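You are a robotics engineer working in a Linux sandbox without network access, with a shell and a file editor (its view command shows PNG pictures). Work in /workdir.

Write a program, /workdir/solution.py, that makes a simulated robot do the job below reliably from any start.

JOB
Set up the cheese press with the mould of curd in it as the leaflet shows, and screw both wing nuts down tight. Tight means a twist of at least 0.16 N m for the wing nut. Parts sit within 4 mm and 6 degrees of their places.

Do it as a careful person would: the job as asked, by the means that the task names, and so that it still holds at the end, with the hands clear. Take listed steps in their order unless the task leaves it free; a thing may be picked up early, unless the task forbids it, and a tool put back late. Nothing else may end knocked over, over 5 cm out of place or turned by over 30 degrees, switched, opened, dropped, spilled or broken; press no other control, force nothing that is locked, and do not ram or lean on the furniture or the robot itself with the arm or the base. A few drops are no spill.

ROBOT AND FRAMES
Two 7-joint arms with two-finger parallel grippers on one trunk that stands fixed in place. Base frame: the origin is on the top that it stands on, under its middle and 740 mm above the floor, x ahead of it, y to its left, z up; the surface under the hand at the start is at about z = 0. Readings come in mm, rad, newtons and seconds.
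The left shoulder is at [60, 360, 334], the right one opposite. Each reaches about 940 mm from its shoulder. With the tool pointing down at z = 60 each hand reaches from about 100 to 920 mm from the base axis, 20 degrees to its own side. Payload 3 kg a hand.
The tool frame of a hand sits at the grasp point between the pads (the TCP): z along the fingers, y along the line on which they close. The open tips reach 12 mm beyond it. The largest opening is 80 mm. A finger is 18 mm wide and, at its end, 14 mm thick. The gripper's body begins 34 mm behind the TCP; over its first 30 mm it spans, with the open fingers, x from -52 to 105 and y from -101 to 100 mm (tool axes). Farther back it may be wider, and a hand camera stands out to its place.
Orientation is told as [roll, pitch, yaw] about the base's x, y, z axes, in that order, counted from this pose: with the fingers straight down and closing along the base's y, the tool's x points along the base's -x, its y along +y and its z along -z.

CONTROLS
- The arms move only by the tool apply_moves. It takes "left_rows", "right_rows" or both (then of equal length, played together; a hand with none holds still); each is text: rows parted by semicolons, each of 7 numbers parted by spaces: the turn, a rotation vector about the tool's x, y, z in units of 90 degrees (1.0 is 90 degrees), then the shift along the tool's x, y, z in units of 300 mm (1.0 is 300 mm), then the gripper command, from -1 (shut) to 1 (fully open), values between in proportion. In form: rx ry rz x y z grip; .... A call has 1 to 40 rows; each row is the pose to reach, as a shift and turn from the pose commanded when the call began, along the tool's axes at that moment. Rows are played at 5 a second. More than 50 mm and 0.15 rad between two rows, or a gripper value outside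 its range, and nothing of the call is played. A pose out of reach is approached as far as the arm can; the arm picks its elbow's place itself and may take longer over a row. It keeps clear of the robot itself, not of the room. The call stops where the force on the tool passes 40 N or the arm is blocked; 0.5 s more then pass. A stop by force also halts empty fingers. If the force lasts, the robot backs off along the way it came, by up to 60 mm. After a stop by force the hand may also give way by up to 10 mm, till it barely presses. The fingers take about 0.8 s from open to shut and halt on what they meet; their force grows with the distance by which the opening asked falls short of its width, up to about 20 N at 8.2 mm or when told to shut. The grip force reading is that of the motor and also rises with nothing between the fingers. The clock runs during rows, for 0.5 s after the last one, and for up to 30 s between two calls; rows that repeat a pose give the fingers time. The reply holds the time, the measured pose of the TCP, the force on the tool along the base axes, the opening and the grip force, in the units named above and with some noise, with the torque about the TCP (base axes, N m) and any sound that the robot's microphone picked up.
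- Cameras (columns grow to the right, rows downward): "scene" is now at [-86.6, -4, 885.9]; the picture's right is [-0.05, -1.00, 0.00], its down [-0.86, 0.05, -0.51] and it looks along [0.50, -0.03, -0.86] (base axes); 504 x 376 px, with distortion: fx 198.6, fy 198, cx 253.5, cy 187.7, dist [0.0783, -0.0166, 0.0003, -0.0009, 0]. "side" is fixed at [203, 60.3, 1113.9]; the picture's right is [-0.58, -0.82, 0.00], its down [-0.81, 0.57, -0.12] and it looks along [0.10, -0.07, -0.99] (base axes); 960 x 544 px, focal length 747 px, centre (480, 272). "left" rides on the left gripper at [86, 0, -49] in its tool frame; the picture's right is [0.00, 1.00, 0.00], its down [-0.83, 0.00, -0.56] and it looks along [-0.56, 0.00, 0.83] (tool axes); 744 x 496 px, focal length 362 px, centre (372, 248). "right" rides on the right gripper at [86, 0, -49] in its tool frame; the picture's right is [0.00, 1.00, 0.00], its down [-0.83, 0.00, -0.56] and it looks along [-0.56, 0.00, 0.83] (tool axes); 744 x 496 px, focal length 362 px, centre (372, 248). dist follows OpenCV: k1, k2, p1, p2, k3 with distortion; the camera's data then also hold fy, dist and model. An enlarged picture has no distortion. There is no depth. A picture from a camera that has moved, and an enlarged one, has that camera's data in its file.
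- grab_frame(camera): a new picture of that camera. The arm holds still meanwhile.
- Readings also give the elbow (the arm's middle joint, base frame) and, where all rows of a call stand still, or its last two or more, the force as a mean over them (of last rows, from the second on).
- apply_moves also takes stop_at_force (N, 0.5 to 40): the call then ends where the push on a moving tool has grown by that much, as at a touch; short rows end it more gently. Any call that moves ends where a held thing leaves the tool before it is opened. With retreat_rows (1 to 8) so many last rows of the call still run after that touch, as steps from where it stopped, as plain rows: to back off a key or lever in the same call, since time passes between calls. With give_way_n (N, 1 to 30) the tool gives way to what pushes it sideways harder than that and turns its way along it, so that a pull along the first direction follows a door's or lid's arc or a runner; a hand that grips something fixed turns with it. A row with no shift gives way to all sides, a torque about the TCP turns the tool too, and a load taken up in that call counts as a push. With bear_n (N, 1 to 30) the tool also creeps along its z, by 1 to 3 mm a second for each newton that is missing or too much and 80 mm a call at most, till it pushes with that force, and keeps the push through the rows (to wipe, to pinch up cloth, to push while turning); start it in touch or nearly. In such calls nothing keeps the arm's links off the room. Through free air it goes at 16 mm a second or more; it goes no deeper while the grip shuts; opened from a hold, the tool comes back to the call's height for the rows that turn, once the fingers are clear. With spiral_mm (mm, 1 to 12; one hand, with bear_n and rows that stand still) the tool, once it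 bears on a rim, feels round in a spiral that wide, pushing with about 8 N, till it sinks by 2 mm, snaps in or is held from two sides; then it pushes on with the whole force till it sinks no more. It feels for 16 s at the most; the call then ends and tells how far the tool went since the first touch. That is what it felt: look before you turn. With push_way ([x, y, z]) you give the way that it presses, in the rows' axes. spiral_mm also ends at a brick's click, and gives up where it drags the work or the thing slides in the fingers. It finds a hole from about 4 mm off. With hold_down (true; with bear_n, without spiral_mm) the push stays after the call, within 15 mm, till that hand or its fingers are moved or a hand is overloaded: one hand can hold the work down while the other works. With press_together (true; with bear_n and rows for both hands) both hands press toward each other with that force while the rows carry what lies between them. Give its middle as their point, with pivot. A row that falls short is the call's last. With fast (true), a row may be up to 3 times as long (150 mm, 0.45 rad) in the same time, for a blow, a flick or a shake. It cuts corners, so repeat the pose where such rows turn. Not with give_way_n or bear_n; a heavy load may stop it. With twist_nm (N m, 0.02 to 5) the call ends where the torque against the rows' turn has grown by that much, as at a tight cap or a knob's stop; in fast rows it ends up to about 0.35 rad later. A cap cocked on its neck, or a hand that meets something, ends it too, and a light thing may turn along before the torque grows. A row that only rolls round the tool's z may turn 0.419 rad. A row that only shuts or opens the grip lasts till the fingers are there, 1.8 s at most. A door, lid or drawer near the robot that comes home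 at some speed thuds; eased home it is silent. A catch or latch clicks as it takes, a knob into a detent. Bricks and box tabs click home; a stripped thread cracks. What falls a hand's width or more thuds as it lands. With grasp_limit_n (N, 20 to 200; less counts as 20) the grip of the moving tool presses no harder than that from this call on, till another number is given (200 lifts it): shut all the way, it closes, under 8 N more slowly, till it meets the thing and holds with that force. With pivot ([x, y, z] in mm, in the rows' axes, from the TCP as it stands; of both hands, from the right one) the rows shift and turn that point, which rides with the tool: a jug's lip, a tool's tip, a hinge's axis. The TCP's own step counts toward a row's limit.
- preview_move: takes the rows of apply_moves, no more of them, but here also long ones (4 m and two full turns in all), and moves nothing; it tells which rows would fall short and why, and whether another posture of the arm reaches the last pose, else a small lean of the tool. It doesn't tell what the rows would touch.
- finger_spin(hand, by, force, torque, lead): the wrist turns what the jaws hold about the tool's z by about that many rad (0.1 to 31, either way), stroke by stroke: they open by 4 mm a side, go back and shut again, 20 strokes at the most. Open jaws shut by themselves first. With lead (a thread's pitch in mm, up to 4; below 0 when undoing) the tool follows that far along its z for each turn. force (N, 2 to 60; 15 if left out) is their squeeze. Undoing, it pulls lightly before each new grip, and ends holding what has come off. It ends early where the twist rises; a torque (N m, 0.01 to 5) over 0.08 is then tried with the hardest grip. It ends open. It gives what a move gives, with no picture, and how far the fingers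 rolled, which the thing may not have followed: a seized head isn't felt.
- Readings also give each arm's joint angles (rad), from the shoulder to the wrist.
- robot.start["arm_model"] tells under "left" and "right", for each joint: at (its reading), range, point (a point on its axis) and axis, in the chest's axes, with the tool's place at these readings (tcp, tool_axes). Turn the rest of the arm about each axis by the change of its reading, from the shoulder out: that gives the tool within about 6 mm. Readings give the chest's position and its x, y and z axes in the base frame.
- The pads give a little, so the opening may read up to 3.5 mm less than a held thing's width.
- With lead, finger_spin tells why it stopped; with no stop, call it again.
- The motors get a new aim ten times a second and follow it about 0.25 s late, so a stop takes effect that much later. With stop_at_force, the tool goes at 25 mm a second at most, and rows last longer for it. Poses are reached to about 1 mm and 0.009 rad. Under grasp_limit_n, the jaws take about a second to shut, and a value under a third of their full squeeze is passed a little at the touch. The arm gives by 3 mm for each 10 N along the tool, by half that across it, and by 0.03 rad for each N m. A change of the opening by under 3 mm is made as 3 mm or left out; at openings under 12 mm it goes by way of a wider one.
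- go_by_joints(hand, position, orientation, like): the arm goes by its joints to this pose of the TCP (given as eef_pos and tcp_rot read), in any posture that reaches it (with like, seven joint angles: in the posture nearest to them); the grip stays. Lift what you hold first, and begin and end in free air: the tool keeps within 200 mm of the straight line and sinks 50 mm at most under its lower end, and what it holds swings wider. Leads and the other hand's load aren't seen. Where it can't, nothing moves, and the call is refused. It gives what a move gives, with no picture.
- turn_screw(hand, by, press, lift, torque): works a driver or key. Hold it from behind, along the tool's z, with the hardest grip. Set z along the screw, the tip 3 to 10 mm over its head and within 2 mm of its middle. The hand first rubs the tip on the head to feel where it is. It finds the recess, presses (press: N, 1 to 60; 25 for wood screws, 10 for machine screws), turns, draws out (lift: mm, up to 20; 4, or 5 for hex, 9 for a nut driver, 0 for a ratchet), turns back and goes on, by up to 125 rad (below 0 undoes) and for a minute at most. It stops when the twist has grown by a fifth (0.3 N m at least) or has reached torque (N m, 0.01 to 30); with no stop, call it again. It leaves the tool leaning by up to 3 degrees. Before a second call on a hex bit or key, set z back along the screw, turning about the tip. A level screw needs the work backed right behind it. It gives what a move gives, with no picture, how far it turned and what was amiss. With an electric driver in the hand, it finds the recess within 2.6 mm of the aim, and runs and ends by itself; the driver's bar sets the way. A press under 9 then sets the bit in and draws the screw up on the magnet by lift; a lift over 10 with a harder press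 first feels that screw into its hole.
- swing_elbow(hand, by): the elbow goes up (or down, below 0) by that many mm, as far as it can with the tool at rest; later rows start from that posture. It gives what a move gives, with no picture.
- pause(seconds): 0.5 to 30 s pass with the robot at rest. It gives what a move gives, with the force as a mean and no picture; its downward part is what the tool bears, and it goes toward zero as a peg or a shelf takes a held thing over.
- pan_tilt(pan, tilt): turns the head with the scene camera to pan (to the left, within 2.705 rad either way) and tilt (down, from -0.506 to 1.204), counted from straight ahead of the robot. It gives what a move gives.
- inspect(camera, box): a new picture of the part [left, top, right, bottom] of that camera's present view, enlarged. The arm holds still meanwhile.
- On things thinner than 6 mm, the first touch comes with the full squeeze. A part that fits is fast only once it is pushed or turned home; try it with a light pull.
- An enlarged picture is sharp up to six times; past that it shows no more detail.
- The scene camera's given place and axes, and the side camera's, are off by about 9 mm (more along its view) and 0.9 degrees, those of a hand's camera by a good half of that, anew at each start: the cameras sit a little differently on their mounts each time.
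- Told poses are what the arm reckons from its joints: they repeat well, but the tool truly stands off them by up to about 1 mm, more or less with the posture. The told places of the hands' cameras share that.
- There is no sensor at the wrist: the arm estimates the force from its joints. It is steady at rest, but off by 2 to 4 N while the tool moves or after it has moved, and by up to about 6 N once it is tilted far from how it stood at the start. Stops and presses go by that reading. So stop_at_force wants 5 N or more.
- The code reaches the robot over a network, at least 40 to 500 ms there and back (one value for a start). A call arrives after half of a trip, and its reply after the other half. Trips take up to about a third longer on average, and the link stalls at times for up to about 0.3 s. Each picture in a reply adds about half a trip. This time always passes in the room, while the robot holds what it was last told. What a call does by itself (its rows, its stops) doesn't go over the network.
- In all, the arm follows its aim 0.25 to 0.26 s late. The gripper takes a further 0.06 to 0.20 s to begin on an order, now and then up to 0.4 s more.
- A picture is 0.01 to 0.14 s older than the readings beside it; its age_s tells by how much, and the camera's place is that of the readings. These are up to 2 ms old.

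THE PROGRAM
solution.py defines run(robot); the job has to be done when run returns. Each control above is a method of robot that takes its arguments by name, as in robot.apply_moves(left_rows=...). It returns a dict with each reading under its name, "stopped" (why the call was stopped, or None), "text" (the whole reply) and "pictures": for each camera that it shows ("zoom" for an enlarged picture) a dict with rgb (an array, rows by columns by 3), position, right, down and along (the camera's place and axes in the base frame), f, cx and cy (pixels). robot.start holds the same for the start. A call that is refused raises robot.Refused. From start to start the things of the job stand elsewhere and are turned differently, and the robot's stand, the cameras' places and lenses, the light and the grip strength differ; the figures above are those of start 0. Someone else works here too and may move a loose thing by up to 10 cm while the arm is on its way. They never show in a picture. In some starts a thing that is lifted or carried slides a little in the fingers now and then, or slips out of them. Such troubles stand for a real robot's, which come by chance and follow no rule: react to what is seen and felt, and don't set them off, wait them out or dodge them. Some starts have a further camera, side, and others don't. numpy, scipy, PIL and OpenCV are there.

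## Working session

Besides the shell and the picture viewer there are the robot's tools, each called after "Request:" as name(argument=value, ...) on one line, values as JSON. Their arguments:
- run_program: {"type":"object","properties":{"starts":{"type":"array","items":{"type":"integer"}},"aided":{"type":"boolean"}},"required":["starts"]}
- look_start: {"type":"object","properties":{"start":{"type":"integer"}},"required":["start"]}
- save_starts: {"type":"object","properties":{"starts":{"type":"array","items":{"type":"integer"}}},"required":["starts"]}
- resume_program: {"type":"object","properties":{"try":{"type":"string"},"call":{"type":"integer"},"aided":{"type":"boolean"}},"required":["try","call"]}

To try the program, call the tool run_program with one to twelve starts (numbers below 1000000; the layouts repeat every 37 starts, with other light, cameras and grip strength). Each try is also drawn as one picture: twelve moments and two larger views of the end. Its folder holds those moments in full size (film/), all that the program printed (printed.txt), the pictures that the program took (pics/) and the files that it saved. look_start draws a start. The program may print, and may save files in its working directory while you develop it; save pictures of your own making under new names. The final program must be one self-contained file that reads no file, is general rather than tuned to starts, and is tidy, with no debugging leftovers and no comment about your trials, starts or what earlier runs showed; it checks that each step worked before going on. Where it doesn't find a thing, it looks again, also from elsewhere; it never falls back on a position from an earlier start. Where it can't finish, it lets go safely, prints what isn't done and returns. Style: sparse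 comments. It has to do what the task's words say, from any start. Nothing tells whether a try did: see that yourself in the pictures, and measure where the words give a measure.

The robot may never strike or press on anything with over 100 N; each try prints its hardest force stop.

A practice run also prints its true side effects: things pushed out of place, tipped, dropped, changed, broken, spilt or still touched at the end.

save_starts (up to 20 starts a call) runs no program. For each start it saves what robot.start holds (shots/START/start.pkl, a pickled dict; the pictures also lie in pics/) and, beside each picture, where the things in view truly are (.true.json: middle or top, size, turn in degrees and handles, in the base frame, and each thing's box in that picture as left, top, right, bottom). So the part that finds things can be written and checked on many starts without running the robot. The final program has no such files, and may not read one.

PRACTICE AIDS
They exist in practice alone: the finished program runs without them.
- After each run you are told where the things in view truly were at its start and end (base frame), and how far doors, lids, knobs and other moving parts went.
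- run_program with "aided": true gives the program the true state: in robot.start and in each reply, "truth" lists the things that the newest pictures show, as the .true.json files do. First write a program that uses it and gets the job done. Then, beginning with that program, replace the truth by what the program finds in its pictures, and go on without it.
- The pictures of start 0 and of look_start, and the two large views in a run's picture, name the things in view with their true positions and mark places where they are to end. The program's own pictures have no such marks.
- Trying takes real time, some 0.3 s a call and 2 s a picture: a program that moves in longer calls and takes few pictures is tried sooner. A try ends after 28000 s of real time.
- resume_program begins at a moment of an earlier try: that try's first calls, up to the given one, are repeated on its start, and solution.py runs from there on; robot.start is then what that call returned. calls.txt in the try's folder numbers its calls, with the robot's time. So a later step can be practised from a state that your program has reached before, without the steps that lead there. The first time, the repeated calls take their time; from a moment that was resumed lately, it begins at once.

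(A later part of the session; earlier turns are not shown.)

```bash
cd /workdir && cat src/e_arm.py src/f_room.py
```

```text
# ---------------------------------------------------------- the robot's body

# Spheres (x, y, z, radius) that cover each link of the right arm, in its own frame. The left arm is its mirror image.
LINK_BALLS = [np.array(balls, float) for balls in (
    [(0, 0, -170, 62), (0, 0, -110, 62), (0, -30, -50, 66), (0, -70, 0, 62), (0, 0, 0, 62)],
    [(0, 0, 70, 62), (0, -50, 35, 66), (0, -110, 0, 66), (0, -170, 0, 64)],
    [(0, 0, -100, 62), (20, 10, -55, 64), (82, 55, 0, 58), (50, 35, -25, 64), (82, 10, 0, 58)],
    [(0, 0, 55, 58), (-40, 35, 30, 64), (-82, 75, 0, 64), (-82, 115, 0, 62)],
    [(0, 0, -225, 62), (0, 30, -185, 58), (0, 65, -135, 42), (0, 85, -90, 38), (0, 92, -45, 42),
     (0, 80, 0, 52), (0, 35, 0, 52)],
    [(0, 0, 10, 52), (45, 10, 5, 52), (88, 35, 0, 50), (88, -15, 0, 50)])]
LINK_RADII = np.concatenate(LINK_BALLS)[:, 3]
SHOULDER_BALLS = len(LINK_BALLS[0]) + len(LINK_BALLS[1])
FOREARM_BALLS = len(LINK_BALLS[4]) + len(LINK_BALLS[5])

HAND_BALLS = np.array(
    [(0, y, -54, 21) for y in np.linspace(-82, 82, 13)]
    + [(0, y, -80, 25) for y in np.linspace(-78, 78, 7)]
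    + [(x, y, z, 8) for x in (-44, -32) for y in (-7, 7) for z in (-44, -55, -66)]
    + [(90, 0, -56, 20), (72, 0, -68, 10), (58, 0, -74, 10), (44, 0, -80, 10), (30, 0, -85, 10)]
    + [(0, 0, -95, 36), (0, 0, -127, 52), (0, 0, -160, 52)]
    + [(x, y, -120, 22) for x in (-13, 13) for y in (-70, -48, 48, 70)], float)
TIP_POINTS = np.array([p for p in itertools.product(
    np.linspace(-9, 9, 5), np.linspace(0, 14, 4), np.linspace(-6, 12, 5))
    if abs(p[0]) == 9 or p[1] in (0, 14) or p[2] == 12])
FINGER_BALLS = np.array([(0, 12, -13, 9), (0, 16, -22, 10), (0, 17, -32, 10)], float)
HAND_MARGIN, TIP_MARGIN, LINK_MARGIN, TRAVEL_MARGIN = 2, 1.2, 10, 22
JOINT_WEIGHTS = np.array([1.2, 1.2, 0.8, 1, 0.5, 0.5, 0.3])


def hand_balls(opening, fine=True):
    tip = np.column_stack([TIP_POINTS, np.full(len(TIP_POINTS), TIP_MARGIN)]) if fine else [(0, 7, 3, 15)]
    finger = np.vstack([tip, FINGER_BALLS]) + (0, opening / 2, 0, 0)
    return np.vstack([HAND_BALLS + (0, 0, 0, HAND_MARGIN), finger, finger * (1, -1, 1, 1)])


def hand_clearance(obstacles, poses, opening):
    balls = hand_balls(opening)
    return clearance(obstacles, spread(poses, balls[:, :3]), balls[:, 3], 8)


def fingers(opening):
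    h = opening / 2
    outlines = [[(h - 0.5, -8), (h + 16, -8), (h + 15, 13), (h - 0.5, 13)],
                [(h + 1, -6), (h + 8, -45), (h + 32, -45), (h + 28, -20), (h + 16, -6)]]
    sideways = pose(R=np.column_stack([EY, EZ, EX]))
    return Model([Prism(outline, -10, 10, frame=spin(EZ, angle) @ sideways)
                  for outline in outlines for angle in (0, PI)])


def camera_pose(picture):
    R = np.column_stack([picture["right"], picture["down"], picture["along"]])
    return pose(picture["position"], Rotation.from_matrix(R).as_matrix())


class Setback(Exception):
    """A step went wrong in a way that another attempt may mend."""


class Arm:
    """One arm with its gripper and camera."""

    def __init__(self, room, side):
        self.room, self.side, self.robot = room, side, room.robot
        self.chain = Chain(side, self.robot.start)
        self.aim, self.jaws, self.held, self.grasp = self.T, 80.0, None, None
        self.camera = Camera(inv(self.T) @ camera_pose(self.robot.start["pictures"][side]))
        self.rng = np.random.default_rng(0)
        mirror = 1 if side == "right" else -1
        self.links = [balls[:, :3] * ((1, 1, mirror) if k % 2 else (1, mirror, 1)) for k, balls in enumerate(LINK_BALLS)]

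    def reading(self, name):
        return np.array(self.room.readings[f"{self.side}_{name}"])

    @property
    def T(self):
        return pose(self.reading("eef_pos"), Rotation.from_euler("xyz", self.reading("tcp_rot")).as_matrix() @ DOWN)

    @property
    def q(self):
        return self.chain.from_reading(self.reading("joint angles"))

    @property
    def opening(self):
        return float(self.reading("opening"))

    @property
    def other(self):
        return next(arm for arm in self.room.arms if arm is not self)

    # Checks

    def link_centres(self, frames):
        return np.concatenate([spread(T, centres) for T, centres in zip(frames, self.links)], -2)

    def body(self, q=None):
        frames, hand = self.chain.frames(self.q if q is None else q), hand_balls(80, False)
        return Balls(np.vstack([self.link_centres(frames), apply(frames[7], hand[:, :3])]),
                     np.concatenate([LINK_RADII, hand[:, 3]]))

    def clearance(self, q, obstacles, riders=None):
        """The gap that the links, and any spheres that ride on the tool, keep at each posture."""
        frames = self.chain.frames(q)
        centres, radii = self.link_centres(frames), LINK_RADII + LINK_MARGIN
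        hand = HAND_BALLS[::2] if riders is None else riders
        outer = np.concatenate([centres[..., -FOREARM_BALLS:, :], spread(frames[7], hand[:, :3])], -2)
        sizes = np.concatenate([radii[-FOREARM_BALLS:], hand[:, 3] + 5])
        own = (norm(outer[..., None, :] - centres[..., None, :SHOULDER_BALLS, :])
               - sizes[:, None] - LINK_RADII[:SHOULDER_BALLS]).min((-1, -2))
        if riders is not None:
            centres = np.concatenate([centres, outer[..., FOREARM_BALLS:, :]], -2)
            radii = np.concatenate([radii, hand[:, 3]])
        return np.minimum(own, clearance(obstacles, centres[..., SHOULDER_BALLS:, :], radii[SHOULDER_BALLS:]))

    def riders(self):
        balls = hand_balls(self.opening, False)
        if self.held is None:
            return balls
        cover = self.held.model.cover
        return np.vstack([balls, np.column_stack([apply(self.held.T, cover[:, :3]), cover[:, 3]])])

    def trace(self, q, poses, obstacles):
        """Follows tool poses (..., steps, 4, 4) from postures q: the end postures and the room to spare.

        Nearness to a joint's limit and brisk joint motion count as want of room.
        """
        room = np.full(len(q), np.inf)
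        q = q.copy()
        for k in range(poses.shape[-3]):
            live = np.flatnonzero(room > 0)
            if len(live):
                step = poses[k] if poses.ndim == 3 else poses[live, k]
                new, miss = self.chain.follow(q[live], step)
                spare = np.min([self.clearance(new, obstacles), (self.chain.slack(new) - 0.1) * 150,
                                (0.36 - abs(new - q[live])[:, :6].max(1)) * 150, (1 - miss) * 100], 0)
                room[live], q[live] = np.minimum(room[live], spare), new
        return q, room

    def can_follow(self, poses, obstacles):
        return self.trace(self.q[None], np.array(in_steps(self.aim, poses, 25, 0.15)), obstacles)[1][0] > -4

    def best_leg(self, legs, costs, obstacles):
        """The cheapest of some straight approaches that the arm can follow: cost, index, first posture."""
        best = (np.inf, None, None)
        order = np.argsort(costs)
        for batch in (order[k:k + 16] for k in range(0, len(order), 16)):
            if costs[batch[0]] > best[0] - 0.7:
                break
            q, index = self.chain.postures(legs[batch, -1], 0.09, 0.11)
            index = batch[index]
            if not len(q):
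                continue
            q, room = self.trace(q, legs[index, ::-1], obstacles)
            cost = (costs[index] + 0.25 * norm((q - self.home) * JOINT_WEIGHTS)
                    + 0.1 * norm((q - self.q) * JOINT_WEIGHTS) + 3 * np.maximum(0.15 - abs(q[:, 1]), 0))
            few = [k for k in np.argsort(cost + np.maximum(1 - room / 25, 0)) if room[k] > 0][:16]
            if not few:
                continue
            swung = np.vstack([q[few] + way * 0.1 * self.chain.self_motion(q[few]) for way in (-1, 1)])
            forward = self.trace(swung, legs[np.tile(index[few], 2)], obstacles)[1].reshape(2, -1).min(0)
            for k, spare in zip(few, np.minimum(room[few], forward)):
                if spare > 0 and cost[k] + max(1 - spare / 25, 0) < best[0]:
                    best = (cost[k] + max(1 - spare / 25, 0), index[k], q[k])
        return best

    home = np.array([0, -0.3, 0, -2.2, 0, 2.0, 0])

    def route(self, goal, obstacles):
        """Postures between which the arm can go straight by its joints, from here to the goal."""
        riders, chain = self.riders(), self.chain
        ends = np.array([self.q, goal])
        tools = chain.tool(ends)
        ups = tools[:, 2, :3]
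        level = self.held is not None and self.held.model.stays_level

        def gaps(q):
            room = self.clearance(q, obstacles, riders)
            if level:
                room[(chain.tool(q)[:, 2, :3] @ ups.T).max(1) < np.cos(0.4)] = -np.inf
            return room

        end_gaps = gaps(ends)

        def is_free(q):
            needed = end_gaps - 2 + 40 * cdist(q * JOINT_WEIGHTS, ends * JOINT_WEIGHTS)
            return gaps(q) >= np.minimum(needed.min(1), TRAVEL_MARGIN)

        def edge_is_free(a, b):
            return is_free(np.linspace(a, b, int(norm((a - b) * JOINT_WEIGHTS) / 0.03) + 2)).all()

        if edge_is_free(*ends):
            return [goal]
        lifted = [ends]
        for _ in range(4):
            tools = tools + pose((0, 0, 50)) - np.eye(4)
            lifted.append(np.clip(chain.follow(lifted[-1], tools)[0], chain.low + 0.1, chain.high - 0.1))
        nodes = np.vstack(lifted)
        for scatter in (0.3, 0.6, 1.0):
            mix = self.rng.uniform(size=(120, 1))
            more = lifted[3][0] * mix + lifted[3][1] * (1 - mix) + self.rng.normal(size=(120, 7)) * scatter
            if level:
                for _ in range(3):
                    T = chain.tool(more)
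                    T[:, :3, :3] = turn(np.cross(T[:, :3, :3] @ ups[0], EZ)) @ T[:, :3, :3]
                    more = chain.follow(more, T, (1, 1))[0]
            nodes = np.vstack([nodes, more[chain.slack(more) > 0.1]])
            nodes = np.vstack([ends, nodes[2:][is_free(nodes[2:])]])
            lengths = cdist(nodes * JOINT_WEIGHTS, nodes * JOINT_WEIGHTS) + 0.4
            passed = set()
            for _ in range(150):
                before = dijkstra(lengths, indices=1, return_predecessors=True)[1]
                if before[0] < 0:
                    break
                path = [0]
                while path[-1] != 1:
                    path.append(before[path[-1]])
                for a, b in zip(path, path[1:]):
                    if (a, b) not in passed and not edge_is_free(nodes[a], nodes[b]):
                        lengths[a, b] = lengths[b, a] = 0
                        break
                    passed.add((a, b))
                else:
                    return list(nodes[path[1:]])
        raise Setback(f"no free way for the {self.side} arm")

    # Motions

    def call(self, control, **arguments):
        try:
            reply = getattr(self.robot, control)(**arguments)
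        except self.robot.Refused as refusal:
            raise Setback(f"{control} was refused: {refusal}")
        self.room.readings = {**self.room.readings, **reply}
        stop = reply.get("stopped")
        dev_call(self, control, arguments, reply)  #dev
        if stop:
            self.aim = self.T
            if "left the tool" in stop:
                raise Setback("the part slipped out of the fingers")
        return stop

    def play(self, steps, jaws=None, **options):
        """Plays tool poses as rows and tells why they were stopped, if they were."""
        jaws = [self.jaws] * len(steps) if jaws is None else jaws
        for k in range(0, len(steps), 40):
            rows = []
            for T, opening in zip(steps[k:k + 40], jaws[k:k + 40]):
                D = inv(self.aim) @ T
                row = [*rotvec(D[:3, :3]) / (PI / 2), *D[:3, 3] / 300, np.clip(opening / 40 - 1, -1, 1)]
                rows.append(" ".join(f"{value:.6f}" for value in row))
            dev_predict(self, steps[k:k + 40])  #dev
            stop = self.call("apply_moves", **{f"{self.side}_rows": ";".join(rows)}, **options)
            self.jaws = opening
            if stop:
                return stop
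            self.aim = T
            if gap(self.T, T)[0] > 6 and "bear_n" not in options:
                self.aim = self.T
                return "it fell short"
        return None

    def feel(self, *poses, speed=25, force=7):
        """Moves until the tool touches something, and tells whether it did."""
        stop = self.play(in_steps(self.aim, poses, speed / 5, 0.05), stop_at_force=force)
        if stop and "force" not in stop:
            raise Setback(f"the {self.side} arm stopped: {stop}")
        return stop is not None

    def move(self, *poses, speed=70):
        stop = self.play(in_steps(self.aim, poses, speed / 5, 0.1))
        if stop:
            raise Setback(f"the {self.side} arm stopped: {stop}")

    def grip(self, opening):
        if abs(opening - self.jaws) > 0.5:
            self.play([self.aim], [opening])

    def travel(self, goal, obstacles):
        for via in self.route(goal, obstacles):
            parts = int(norm((via - self.q) * JOINT_WEIGHTS) / 1.0) + 1
            for q in np.linspace(self.q, via, parts + 1)[1:]:
                T = self.chain.tool(q)
                angles = Rotation.from_matrix(T[:3, :3] @ DOWN).as_euler("xyz")
                stop = self.call("go_by_joints", hand=self.side, position=T[:3, 3].tolist(),
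                                 orientation=angles.tolist(), like=self.chain.to_reading(q).tolist())
                if stop or norm(self.body().centres - self.body(q).centres).max() > 70:
                    self.aim = self.T
                    raise Setback(f"the {self.side} arm left its way: {stop}")
                self.aim = T

    def look(self, around=None, margin=8):
        """A picture from the hand's camera, enlarged to take in the given points."""
        whole = View(self.robot.start["pictures"][self.side], self.T, self.camera)
        share = 1
        if around is not None:
            around = np.vstack([around + margin * way for way in np.vstack([np.eye(3), -np.eye(3)])])
            uv = np.clip(whole.project(around)[0], 0, whole.size)
            share = max((np.ptp(uv, axis=0) / whole.size).max(), 1 / 5)
        if share > 0.8:
            picture = self.robot.grab_frame(camera=self.side)["pictures"][self.side]
        else:
            size = whole.size * share
            corner = np.clip((uv.min(0) + uv.max(0) - size) / 2, 0, whole.size - size)
            frame = np.rint([*corner, *corner + size]).astype(int).tolist()
            picture = self.robot.inspect(camera=self.side, box=frame)["pictures"]["zoom"]
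        tool = camera_pose(picture) @ inv(self.camera.told)
        held = [self.held.carried(tool)] if self.held else []
        return View(picture, tool, self.camera, [Thing(fingers(self.opening), tool)] + held)


def in_steps(start, poses, shift, angle):
    steps = []
    for end in poses:
        far, wide = gap(start, end)
        count = int(max(far / shift, wide / angle)) + 1
        steps += [between(start, end, k / count) for k in range(1, count + 1)]
        start = end
    return steps


# ---------------------------------------------------------------- the room

def block(*bounds, at=np.eye(4)):
    return Thing(Model([box(*bounds)]), at)


def robot_stand(arms):
    """The arms' feet and the camera mast between them."""
    stand = [Thing(Model([Cylinder(75, 0, 170), Cylinder(70, 0, 800, at=(-20, 0))]))]
    foot = Model([Cylinder(72, 0, 140), box(-155, 20, -95, 95, 0, 20), box(-135, 0, -75, 75, 0, 120)])
    return stand + [Thing(foot, pose(arm.chain.shoulder * (1, 1, 0))) for arm in arms]


def leaflet(views, mat):
    """The leaflet's board, which leans back behind the mat."""
    slope = mat.T @ pose((MAT.high[0] + 3, 0, 0), turn(EY * 0.42))
    along = np.arange(-900, 900, 5.0)
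    points = np.stack(np.meshgrid([15], along, np.arange(20, 90, 10), indexing="ij"), -1)[0]
    white = share("white or steel", apply(slope, points), views).mean(1)
    middle = along[np.argmax(ndimage.uniform_filter1d(white, 88))]
    return block(0, 120, middle - 245, middle + 245, -20, 345, at=slope)


def rests_under(parts):
    """The blocks under the bars and the rail under the washers."""
    raised = [thing for thing in parts if thing.model.raised and thing.low[2] > MAT_TOP + 5]
    found = [block(x - 8, x + 8, -25, 25, MAT_TOP, MAT_TOP + 10, at=pose(thing.middle * (1, 1, 0), level(thing.T)))
             for thing in raised if thing.model is not WASHER for x in (-50, 50)]
    for a, b in itertools.combinations([thing.middle * (1, 1, 0) for thing in raised if thing.model is WASHER], 2):
        if norm(b - a) < 60:
            found.append(block(-7.5, 7.5, -22, norm(b - a) + 22, MAT_TOP, MAT_TOP + 8, at=pose(a, axes(EZ, b - a))))
    return found


def level(T):
    return turn(EZ * np.arctan2(T[1, 0], T[0, 0]))


# Where the left camera stands and looks (x, y) during a survey, and its roll; mirrored on the right.
SURVEY = [((250, 60, 450), (330, 60), -0.5), ((400, 170, 440), (340, 230), -1.2), ((320, 310, 450), (330, 310), 0),
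          ((400, 470, 440), (330, 400), 1.2), ((260, 550, 450), (330, 520), 0.4)]
BY_SIZE = (MOULD, DISH, DRAIN, FOLLOWER, WOODEN_BAR, METAL_BAR, PUSHER, WASHER, SPRING, NUT)


class Room:
    """The robot, the furniture, the loose parts, and the press with what is stacked in it."""

    def __init__(self, robot):
        self.robot, self.readings = robot, robot.start
        self.arms = [Arm(self, side) for side in ("left", "right")]
        self.stand = robot_stand(self.arms)
        self.furniture = [block(130, 900, -900, 900, -50, 262), block(650, 900, -900, 900, 0, 900)]
        self.mat = self.frame = None
        self.loose, self.stacked = [], []

    def press(self):
        return [self.frame] + [thing.carried(self.frame.T) for thing in self.stacked] if self.frame else []

    def things(self, without=None):
        return [thing for thing in self.loose if thing is not without] + self.press()

    def fixtures(self, without=None):
        return self.stand + self.furniture + self.things(without)

    def obstacles(self, arm, without=None, parked=False):
        return self.fixtures(without) + [arm.other.body(self.park_posture(arm.other) if parked else None)]

    def park_posture(self, arm):
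        return np.array([0.85 * np.sign(arm.chain.shoulder[1]), -0.55, 0, -2.15, 0, 1.6, 0])

    def park(self, arm):
        if abs(arm.q - self.park_posture(arm)).max() > 0.3:
            self.travel(arm, self.park_posture(arm))

    def travel(self, arm, goal):
        arm.travel(goal, self.obstacles(arm))

    def draw_back(self):
        for arm in self.arms:
            x, y, z = arm.T[:3, 3]
            arm.move(pose((min(x, 470), y, max(z, 390)), arm.T[:3, :3]), speed=120)

    def view_from(self, arm, eye, at, roll):
        camera = pose(eye, axes(np.subtract(at, eye), turn(EZ * roll) @ EX))
        _, _, q = arm.best_leg(np.array([[camera @ inv(arm.camera.mount)]]), np.zeros(1), self.obstacles(arm))
        if q is None:
            return []
        self.travel(arm, q)
        return [arm.look()]

    def survey(self, shift=(0, 0, 0)):
        views = []
        for arm in self.arms:
            self.park(arm.other)
            arm.grip(80)
            side = np.sign(arm.chain.shoulder[1])
            for eye, (x, y), roll in SURVEY:
                views += self.view_from(arm, np.add(eye, shift) * (1, side, 1), (x, side * y, 0), side * roll)
        return views

    def take_in(self, views):
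        """Calibrates the cameras on the mat and the larger parts, and maps the table."""
        cameras = [arm.camera for arm in self.arms]
        marks = [Thing(MAT, pose(mat.middle * (1, 1, 0), level(mat.T @ spin(EZ, PI * (mat.T[0, 0] < 0)))))
                 for mat in find(MAT, views, None, doubt=5)]
        if not marks:
            raise Setback("the mat wasn't found")
        for camera in cameras:
            camera.balance(views, marks[0])
        board = leaflet(views, marks[0])
        for part in (FRAME, DISH, DRAIN, FOLLOWER, WOODEN_BAR):
            marks += find(part, views, marks[0], others=marks[1:], avoid=self.stand + [board], doubt=4)
        for doubt in (8, 2):
            marks = calibrate(cameras, views, marks, doubt)
        self.mat = marks[0]
        self.find_frame(views)
        self.furniture = [block(-400, 1000, -1200, 1200, -50, 0), board,
                          block(-155, 155, -420, 420, -10, MAT_TOP, at=self.mat.T),
                          block(365, 900, -1200, 1200, 0, 1100, at=self.mat.T)]
        self.list_parts(views, [step[0] for step in STEPS])
        self.furniture += rests_under(self.loose)

    def find_frame(self, views):
        found = find(FRAME, views, self.mat, avoid=self.stand)
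        if not found:
            raise Setback("the frame wasn't found")
        self.set_frame(found[0].T)

    def set_frame(self, T):
        if self.frame and T[:3, 0] @ self.frame.T[:3, 0] < 0:
            T = T @ spin(EZ, PI)
        self.frame = Thing(FRAME, T)

    def find(self, part, views, count=1, bounds=TABLE_TOP, without=None):
        return find(part, views, self.mat, count, bounds, self.things(without), self.stand + self.furniture[1:2])

    def list_parts(self, views, wanted):
        self.loose = []
        for part in BY_SIZE:
            if part in wanted:
                self.loose += self.find(part, views, wanted.count(part))
```

```bash
cd /workdir && cat src/g_plan.py src/h_job.py devtail.py
```

```text
# ---------------------------------------------------------------- planning

class Seat:
    """Where a part goes, in the frame's axes, and what guides it there."""

    def __init__(self, index, stacked):
        self.part, self.x, _ = STEPS[index]
        below = [k for k in range(index) if STEPS[k][1] in (0, self.x) or not self.x]
        self.z = stacked[below[-1]].T[2, 3] + STEPS[below[-1]][2] if below else BASE_TOP
        self.rods = [self.x] if self.x else [] if self.part.round else [-ROD_AT, ROD_AT]
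        if self.rods:
            self.guide = Thing(Model([Thing(THREAD, pose((x, 0, ROD_TOP))) for x in self.rods]))
            self.entry = ROD_TOP - self.z
        else:
            self.guide = stacked[-1] if stacked else Thing(Model(FRAME.solids[1:2]))
            self.entry = self.guide.high[2] + 0.6 - self.z
        self.sights = [(0, 50), (130, 50), (130, -50), (0, -50)] if len(self.rods) > 1 else [(0, 45), (0, -45)]
        self.T = pose((self.x, 0, self.z) if self.rods else (*self.guide.middle[:2], self.z))


class Way:
    """A grasp with a straight approach to it, and the posture in which that begins."""

    def __init__(self, cost=np.inf, arm=None, grasp=None, leg=None, q=None):
        self.cost, self.arm, self.grasp, self.leg, self.q = cost, arm, grasp, leg, q

    @property
    def bottom(self):
        return self.leg[np.argmin(self.leg[:, 2, 3].round(3))]


def hops(stops, count=3):
    return [a + (b - a) * k / count for a, b in zip(stops, stops[1:]) for k in range(count)]


def near_pose(G):
    """A pose just over a grasp, from which the way to it keeps to the plane between the pads."""
    return moved(G, 35 * unit(EZ - G[:3, 1] * G[2, 1]))


def pick_leg(G, rise=0):
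    """Two poses to look from, the pose between them, and the way down to a grasp; three poses make each hop."""
    near = near_pose(G)
    top = moved(near, EZ * rise if rise else 45 * unit(EZ - G[:3, 2]))
    return (hops([moved(top, 42 * G[:3, 1]), moved(top, -42 * G[:3, 1]), top])
            + hops([top, near], 6 if rise else 2) + hops([near, G], 2) + [G])


def place_leg(G, up, height, sights):
    """Poses to look from, each so far ahead of and beside the top pose; that pose; and the way down to the seat."""
    top, across = moved(G, up * height), G[:3, 1]
    ahead = np.cross(across, up)
    stops = [moved(top, ahead * (x - 30 * G[:3, 2] @ ahead) + across * y) for x, y in sights]
    return hops(stops + [top]) + hops([top, G], 7) + [G]


def squared_up(thing):
    """The part's pose; a round one is turned about its axis until its y lies level."""
    z = thing.T[:3, 2]
    if not thing.model.round or abs(z[2]) > 0.999:
        return thing.T
    return pose(thing.T[:3, 3], axes(z, np.cross(z, EZ)))


class Planner:
    def __init__(self, room):
        self.room = room

    def choose(self, arm, grasp, legs, costs, near, without):
        """The best of some legs on which the hand keeps clear of the near things and the arm of all."""
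        if not len(legs):
            return Way()
        legs, costs = np.array(legs), np.array(costs, float)
        spare = hand_clearance(near, legs[:, -1], grasp.ajar)
        free = spare > 0
        if free.any():
            spare[free] = np.minimum(spare[free], hand_clearance(near, legs[free, :-1], grasp.ajar).min(1))
            free = spare > 0
        if not free.any():
            return Way()
        costs = costs[free] + 0.4 * np.maximum(1 - spare[free] / 6, 0)
        cost, index, q = arm.best_leg(legs[free], costs, self.room.obstacles(arm, without, parked=True))
        return Way() if q is None else Way(cost, arm, grasp, legs[free][index], q)

    def pick(self, arm, grasp, thing):
        room = self.room
        poses = [G for G in squared_up(thing) @ thing.model.alike @ grasp.T if G[2, 2] < -0.3 and abs(G[2, 1]) < 0.45]
        inside = (abs(apply(room.frame.back, thing.middle)[:2]) < FRAME.high[:2]).all()
        rise = max(room.frame.high[2] - thing.low[2], 55) if inside else 0
        return self.choose(arm, grasp, [pick_leg(G, rise) for G in poses],
                           [1 + G[2, 2] + 2 * abs(G[2, 1]) for G in poses], room.fixtures(thing) + [thing], thing)

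    def place(self, arm, grasp, seat, thing=None):
        part, up = seat.part, self.room.frame.T[:3, 2]
        legs, costs = [], []
        for drop in (0, 8, 16, 24, 32) if part is WASHER else (0,):
            for S in DISH.turns if part is NUT else part.turns:
                G = self.room.frame.T @ moved(seat.T, EZ * (drop if part is not NUT else seat.entry)) @ S @ grasp.T
                legs.append(place_leg(G, up, ROD_TOP + 28 - seat.z - drop, seat.sights))
                costs.append(drop / 20)
                if part is NUT:
                    legs[-1] += [G @ spin(EZ, angle) for angle in np.linspace(0, PI + 0.2, 9)[1:]]
        return self.choose(arm, grasp, legs, costs, self.room.fixtures(thing), thing)

    def stopovers(self, part, grasp, rest, thing):
        """Tool poses that put the part down on free, flat ground in a given attitude, and their costs."""
        room = self.room
        spots = np.mgrid[300:501:25, -500:501:25, 0:1].reshape(3, -1).T.astype(float)
        rim = ground(room.mat, spots[:, None] + heading(np.arange(8) * PI / 4) * (part.reach + 15))
        spots[:, 2] = rim.max(1) + 3
        things = room.things(thing) + room.stand + room.furniture[1:2] + room.furniture[3:]
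        spare = clearance(things, spots[:, None], part.reach, 110)
        worth = spare - 0.15 * abs(spots[:, 0] - 420) - 0.1 * norm(spots - thing.middle) + 2 * rim.min(1)
        worth[(spare < 15) | (np.ptp(rim, axis=1) > 0)] = -np.inf
        poses, costs = [], []
        for rank in range(3):
            spot = spots[np.argmax(worth)]
            if np.isfinite(worth.max()):
                for lean, yaw in itertools.product((0, 0.17, -0.17, 0.3, -0.3) if part is NUT else (0,), range(12)):
                    R = turn(EZ * yaw * PI / 6) @ rest
                    R = turn(R @ grasp.T[:3, 1] * lean) @ R
                    poses.append(set_down(part, R, spot[None], room.mat)[0] @ grasp.T)
                    costs.append(0.3 * rank + 2 * abs(lean))
            worth[norm(spots - spot) < 150] = -np.inf
        return poses, costs

    def put_down(self, arm, grasp, rests, thing):
        options = [option for rest in rests for option in zip(*self.stopovers(thing.model, grasp, rest, thing))]
        options = [(G, cost) for G, cost in options if G[2, 2] < -0.3 and abs(G[2, 1]) < 0.2]
        return self.choose(arm, grasp, [pick_leg(G)[6:] for G, _ in options], [cost + 1 + G[2, 2] for G, cost in options],
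                           self.room.fixtures(thing), thing)

    def transfer(self, things, grasps, destination):
        """The cheapest way to take one of the things with a grasp that also suits its destination."""
        best = (np.inf, None, None)
        for grasp in grasps:
            for thing in things:
                for arm in sorted(self.room.arms, key=lambda arm: norm(arm.chain.shoulder - thing.middle)):
                    if grasp.cost + 1.2 < best[0]:
                        there = self.pick(arm, grasp, thing)
                        if grasp.cost + there.cost + 0.6 < best[0]:
                            cost = grasp.cost + there.cost + destination(arm, grasp, thing).cost
                            best = min(best, (cost, thing, there), key=lambda option: option[0])
        return best[1:]

    def next_move(self, things, seat):
        """Which part to take and how, and how to choose its way down: into the press or to a stopover."""
        part, places = seat.part, {}

        def into_press(arm, grasp, thing):
            if (arm, grasp) not in places:
                places[arm, grasp] = self.place(arm, grasp, seat, thing)
            return places[arm, grasp]

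        thing, way = self.transfer(things, [grasp for grasp in part.holds if grasp.final], into_press)
        if thing:
            return thing, way, None
        for rests in [[UPRIGHT]] + [[ON_SIDE, ON_SIDE.T @ turn(EZ * PI), ON_SIDE.T]] * (len(part.rests) > 1):
            thing, way = self.transfer(things, part.holds, lambda arm, g, thing: self.put_down(arm, g, rests, thing))
            if thing:
                return thing, way, rests
        raise Setback(f"no arm can take the {part.name} where it lies")


# ----------------------------------------------------------------- the job

class Moved(Setback):
    """A thing lies elsewhere than was planned for."""


def swing(a, b):
    """The least rotation that takes one direction to another."""
    axis = np.cross(a, b)
    return turn(unit(axis) * np.arctan2(norm(axis), a @ b))


def nearest_alike(part, T, near, spins=False):
    """Of the poses at which the part looks as it does at T, the one nearest to another pose."""
    if not (part.round or spins):
        return min(T @ part.alike, key=lambda option: gap(option, near)[1])
    if part.flip is not None and T[:3, 2] @ near[:3, 2] < 0:
        T = T @ part.flip
    return pose(T[:3, 3], swing(near[:3, 2], T[:3, 2]) @ near[:3, :3])


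def refit(thing, views, others, shift=2.5, tilt=0.06):
    """Fits a part afresh; one that lies all but flat is taken to lie flat."""
    part = thing.model
    turns = [spin(EZ, k * PI / 2) for k in range(4 if part is SPRING else 1)]
    found = max((fit(part, thing.T @ S, views, shift, tilt, others) for S in turns), key=lambda f: f.support)
    up = np.round(found.T[2, :3] * (1, 1, 1))
    if part.round and not up[2]:
        up = unit(found.T[2, :3] * (1, 1, 0))
    if up.any() and unit(up) @ found.T[2, :3] > np.cos(0.015 + 0.8 / part.reach):
        T = nudge(part, found.T, np.r_[0, 0, 0, rotvec(swing(found.T[:3, :3] @ unit(up), EZ))])
        flat = fit(part, T, views, 0.8, (1e-4, 1e-4, 0.02), others)
        if flat.support > 0.9 * found.support:
            return flat
    return found


class Job:
    def __init__(self, robot):
        self.room = Room(robot)
        self.planner = Planner(self.room)

    # Taking a part

    def locate(self, arm, thing, views):
        """Looks at a loose part from where the hand is, and tells where it now lies."""
        room, part = self.room, thing.model
        others = room.things(thing)
        view = arm.look(thing.corners(), 10)
        seen = refit(thing, [view], others)
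        dev_snap("locate", view, seen, trust(seen, [view]))  #dev
        if trust(seen, [view]) < 0.33 or norm(seen.middle - thing.middle) > 4:
            views[:] = [arm.look()]
            bounds = thing.middle[:2] + np.array([[-150], [150]])
            options = [seen] + [refit(found, views, others) for found in room.find(part, views, 1, bounds, thing)]
            seen = max(options, key=lambda option: trust(option, views))
            dev_snap("search", views[0], seen, trust(seen, views))  #dev
            if trust(seen, views) < 0.2:
                room.loose.remove(thing)
                raise Moved(f"the {part.name} is no longer where it was")
        if norm(seen.middle - thing.middle) > 4 + 4 * (not views):
            views.clear()
        views.append(view)
        if len(views) > 1:
            seen = refit(seen, views, others, 1.5, 0.04)
        room.loose[room.loose.index(thing)] = seen
        if part.apart(seen.T, thing.T) > 10 + part.reach / 10:
            raise Moved(f"the {part.name} has moved")
        return seen

    def pick(self, thing, way):
        room, arm, grasp, part = self.room, way.arm, way.grasp, thing.model
        room.park(arm.other)
        arm.grip(grasp.ajar)
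        room.travel(arm, way.q)
        views, G = [], way.leg[-1]
        for stops in ([], [way.leg[3]], [way.leg[6], None]):
            arm.move(*[near_pose(G) if T is None else T for T in stops])
            thing = self.locate(arm, thing, views)
            G = nearest_alike(part, thing.T, G @ inv(grasp.T)) @ grasp.T
        log("pick", part.name, arm.side, thing.middle, "tilt", np.degrees(np.arccos(min(thing.T[2, 2], 1))))  #dev
        if arm.feel(between(near_pose(G), G, 0.3), G):
            arm.move(near_pose(G), speed=40)
            raise Setback(f"the fingers met something on their way to the {part.name}")
        slip = inv(arm.T) @ G
        arm.grip(80 if grasp.inside else 0)
        arm.move(arm.aim)
        log("opening", arm.opening, grasp.width)  #dev
        if abs(arm.opening - grasp.width) > 3:
            arm.grip(grasp.ajar)
            arm.move(near_pose(G), speed=40)
            raise Setback(f"the fingers missed the {part.name}")
        centred = pose(slip[:3, 3] * (1, 0, 1), turn(rotvec(slip[:3, :3]) * EY))
        arm.held, arm.grasp = Thing(part, centred @ inv(G) @ thing.T), grasp
        room.loose.remove(thing)
        arm.move(moved(G, EZ * 25), speed=40)
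        arm.move(moved(way.leg[6], G[:3, 3] - way.leg[-1][:3, 3]))
        self.check_hold(arm)
        off_centre = apply(arm.held.T, grasp.T[:3, 3])[1]
        if abs(off_centre) < 2.5:
            arm.camera.shift_near_field(-0.7 * off_centre * EY)
            arm.held = arm.held.carried(pose(-0.7 * off_centre * EY))

    def check_hold(self, arm, view=None):
        """Measures how the part sits in the fingers."""
        part, T = arm.held.model, arm.held.T
        view = (view or arm.look(apply(arm.T, arm.held.corners()), 6)).from_hand()
        firm, loose = fit(part, T, [view], (0.6, 1, 0.3), 0.01), fit(part, T, [view], 3, 0.08)
        arm.held = loose if loose.support > 1.25 * firm.support + 0.03 else firm
        dev_snap("hold", view, arm.held, firm.support, loose.support, offset(part, T, firm.T), offset(part, T, loose.T))  #dev
        if trust(arm.held, [view]) < 0.15 or abs(arm.opening - arm.grasp.width) > 3.5:
            raise Setback(f"the {part.name} isn't held as it should be")

    def let_go(self, arm):
        thing = arm.held.carried(arm.T)
        arm.held = None
        arm.grip(arm.grasp.ajar)
        arm.move(arm.aim)
        return thing

    def put_down(self, arm, rests):
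        room, part = self.room, arm.held.model
        way = self.planner.put_down(arm, arm.grasp, rests, arm.held.carried(arm.T))
        if way.q is None:
            raise Setback(f"there is no room to put the {part.name} down")
        room.travel(arm, way.q)
        self.check_hold(arm)
        T = nearest_alike(part, way.leg[-1] @ inv(arm.grasp.T), arm.T @ arm.held.T)
        leg = pick_leg(moved(way.leg[-1], EZ * (Thing(part, T).low[2] - arm.held.carried(way.leg[-1]).low[2])))
        arm.move(leg[-3])
        arm.feel(moved(leg[-1], EZ * 4)) or arm.feel(leg[-1], speed=8)
        thing = self.let_go(arm)
        arm.move(leg[-3], leg[0], speed=50)
        R = thing.T[:3, :3]
        R = swing(R[:, 2], EZ) @ R if R[2, 2] > 0.9 else R
        room.loose.append(Thing(part, set_down(part, R, thing.middle[None], room.mat)[0]))

    # Putting it into the press

    def track_press(self, view):
        room, before = self.room, self.room.frame
        press = Model([Thing(FRAME)] + room.stacked)
        found = fit(press, before.T, [view], (3, 3, 0.05), (1e-4, 1e-4, 0.015), room.loose, finest=0.3)
        dev_snap("press", view, found, offset(press, before.T, found.T))  #dev
        if found.support < 0.3:
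            raise Moved("the press isn't where it was")
        room.set_frame(found.T)

    def sight_seat(self, seat, views):
        """Where the seat is, by pictures of its guide."""
        room = self.room
        guide = seat.guide.carried(room.frame.T)
        others = room.press()[1:] if seat.rods else room.press()[:-1]
        found = fit(guide.model, guide.T, views, 1.5, (1e-4, 1e-4, 0.004), others, finest=0.1, points=3)
        dev_snap("guide", views[-1], found, offset(guide.model, guide.T, found.T), others=others)  #dev
        return found.T @ seat.guide.back @ seat.T

    def install(self, arm, seat):
        room, part = self.room, seat.part
        way = self.planner.place(arm, arm.grasp, seat)
        if way.q is None:
            raise Setback(f"the {part.name} can't be put in as it is held")
        room.travel(arm, way.q)
        self.track_press(arm.look())
        views, (*sights, top) = [], way.leg[::3][:len(seat.sights) + 1]
        for T in sights:
            arm.move(T)
            marks = [apply(room.frame.T @ seat.guide.T, solid.corners()) for solid in seat.guide.model.solids]
            if seat.rods:
                marks = [min(marks, key=lambda points: norm(points.mean(0) - apply(T, (40, 0, 0))))]
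            views.append(arm.look(np.vstack(marks), 6))
        self.check_hold(arm)
        target, up = self.sight_seat(seat, views), room.frame.T[:3, 2]

        def tool_at(height):
            T = nearest_alike(part, moved(target, up * height), top @ arm.held.T, part is NUT)
            return T @ arm.held.back

        arm.move(tool_at(ROD_TOP + 28 - seat.z), tool_at(seat.entry + 10), speed=60)
        self.check_hold(arm)
        arm.move(tool_at(seat.entry + 7), tool_at(seat.entry + 3), speed=30)
        dev_hook(self, arm, seat, locals())  #dev
        drop = (room.frame.back @ way.bottom @ inv(arm.grasp.T))[2, 3] - seat.z
        for goal, speed in ((seat.entry - 5, 6), (drop + 4, 25), (drop - 3 * (drop < 1), 6)):
            if goal < up @ (apply(arm.aim @ arm.held.T, part.middle) - apply(target, part.middle)) and arm.feel(tool_at(goal), speed=speed):
                break
        log("height", part.name, up @ (apply(arm.T @ arm.held.T, part.middle) - apply(target, part.middle)), "entry", seat.entry, "drop", drop)  #dev
        if part is NUT:
            raise Failed("nut")
        self.let_go(arm)
        arm.move(moved(arm.aim, up * (top - arm.aim)[:3, 3].dot(up)), speed=60)
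        views = [arm.look(apply(target, part.corners), 12)]
        arm.move(way.leg[0])
        views.append(arm.look(apply(target, part.corners), 12))
        seen = refit(Thing(part, target), views, room.press(), 2, 0.03)
        dev_snap("seated", views[-1], seen, trust(seen, views), offset(part, target, seen.T), others=room.press())  #dev
        T = room.frame.back @ seen.T
        room.stacked.append(Thing(part, pose((*T[:2, 3], T[2, 3] if part is FOLLOWER else seat.z), level(T))))

    def do_step(self, index):
        room = self.room
        for _ in range(8):
            seat = Seat(index, room.stacked)
            try:
                things = [thing for thing in room.loose if thing.model is seat.part]
                thing, way, rests = self.planner.next_move(things, seat)
                self.pick(thing, way)
                if rests is None:
                    return self.install(way.arm, seat)
                self.put_down(way.arm, rests)
            except Moved as trouble:
                log("SETBACK", trouble)  #dev
                if any(arm.held for arm in room.arms):
                    raise

    def run(self):
        room = self.room
        if not room.frame:
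            room.draw_back()
            room.take_in(room.survey())
        for index in range(len(room.stacked), len(STEPS)):
            dev_state(self)  #dev
            self.do_step(index)


def run(robot):
    dev_job(robot).run()  #dev


# ---- dev only
import pickle,base64,time as _time
np.set_printoptions(suppress=True,precision=2,linewidth=220)
DEV={'n':0,'t':0,'snap':0,'text':0}
RESUME=None
def _f(a): return f'{a:.2f}' if isinstance(a,(float,np.floating)) else (str(np.r_[a[:3],np.degrees(a[3:])]) if isinstance(a,np.ndarray) and a.shape==(6,) else str(a))
def log(*a): print(f"[{DEV['t']:.0f}]",*map(_f,a),flush=True)
def dev_predict(arm,steps):
    q=DEV['q0']=arm.q
    for T in steps: q=arm.chain.follow(q,T)[0]
    DEV['q']=q
def dev_call(arm,control,args,reply):
    DEV['t']=reply['time']
    if control=='apply_moves' and not reply.get('stopped') and abs(arm.q-DEV['q']).max()>.05: log('  drift',arm.side,DEV['q0'],'->',DEV['q'],'got',arm.q)
    if control=='go_by_joints' and abs(arm.q-arm.chain.from_reading(args['like'])).max()>.05: log('  posture',arm.side,arm.chain.from_reading(args['like']),'got',arm.q)
    if reply.get('stopped'):
        log('  stop',control,reply['stopped'].split('): ')[-1][:50],np.array(reply[arm.side+'_wrist_force']),*([] if 'force' in reply['stopped'] else [arm.q]))
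    for l in reply['text'].split('\n'):
        if any(w in l.lower() for w in('sound','heard','thud','crack','click')): log('  SOUND',l[:120])
def dev_snap(name,view,thing,*a,others=()):
    DEV['snap']+=1; im=view.rgb.copy(); uv=edge_points(thing.model,thing.T,view,others,(0.35*thing.model.reach**.62+.3)/1.5)[0]
    for p in uv: cv2.circle(im,tuple((p*16).astype(int)),20,(255,0,255),-1,cv2.LINE_AA,4)
    cv2.putText(im,f"{DEV['snap']} {name}",(5,24),0,.8,(255,255,0),2); cv2.imwrite(f"s{DEV['snap']:03d}.jpg",im[...,::-1])
    log(f"  s{DEV['snap']}",name,f'{thing.support:.2f}/{thing.count}',*a)
PARTS={p.name:p for p in BY_SIZE}
def dev_state(job):
    r=job.room; pk=lambda L:[(t.model.name,t.T) for t in L]
    st=dict(start={k:v for k,v in r.robot.start.items() if k not in('pictures','truth')},pics={a.side:{**r.robot.start['pictures'][a.side],'rgb':None} for a in r.arms},
        arms=[(a.camera.told,a.camera.mount,a.camera.tint,a.aim,a.jaws) for a in r.arms],mat=r.mat.T,frame=r.frame.T,loose=pk(r.loose),stacked=pk(r.stacked),
        furniture=[(np.c_[t.model.low,t.model.high].ravel(),t.T) for t in r.furniture],time=DEV['t'])
    pickle.dump(st,open(f'state{len(r.stacked)}.pkl','wb')); log('=== STEP',len(r.stacked),STEPS[min(len(r.stacked),14)][0].name)
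def dev_job(robot):
    if RESUME is None: return Job(robot)
    st=pickle.loads(base64.b64decode(RESUME))
    class R:
        start={**st['start'],**robot.start,'pictures':{k:{**v,'rgb':np.zeros((496,744,3),np.uint8)} for k,v in st['pics'].items()}}
        def __getattr__(s,k): return getattr(robot,k)
    job=Job(R()); r=job.room
    for a,v in zip(r.arms,st['arms']): a.camera.told,a.camera.mount,a.camera.tint,a.aim,a.jaws=v
    r.mat,r.frame=Thing(MAT,st['mat']),Thing(FRAME,st['frame']); r.loose,r.stacked=([Thing(PARTS[n],T) for n,T in st[k]] for k in('loose','stacked'))
    r.furniture=[block(*b,at=T) for b,T in st['furniture']]; DEV['t']=st['time']; return job
def dev_hook(*a): pass
```

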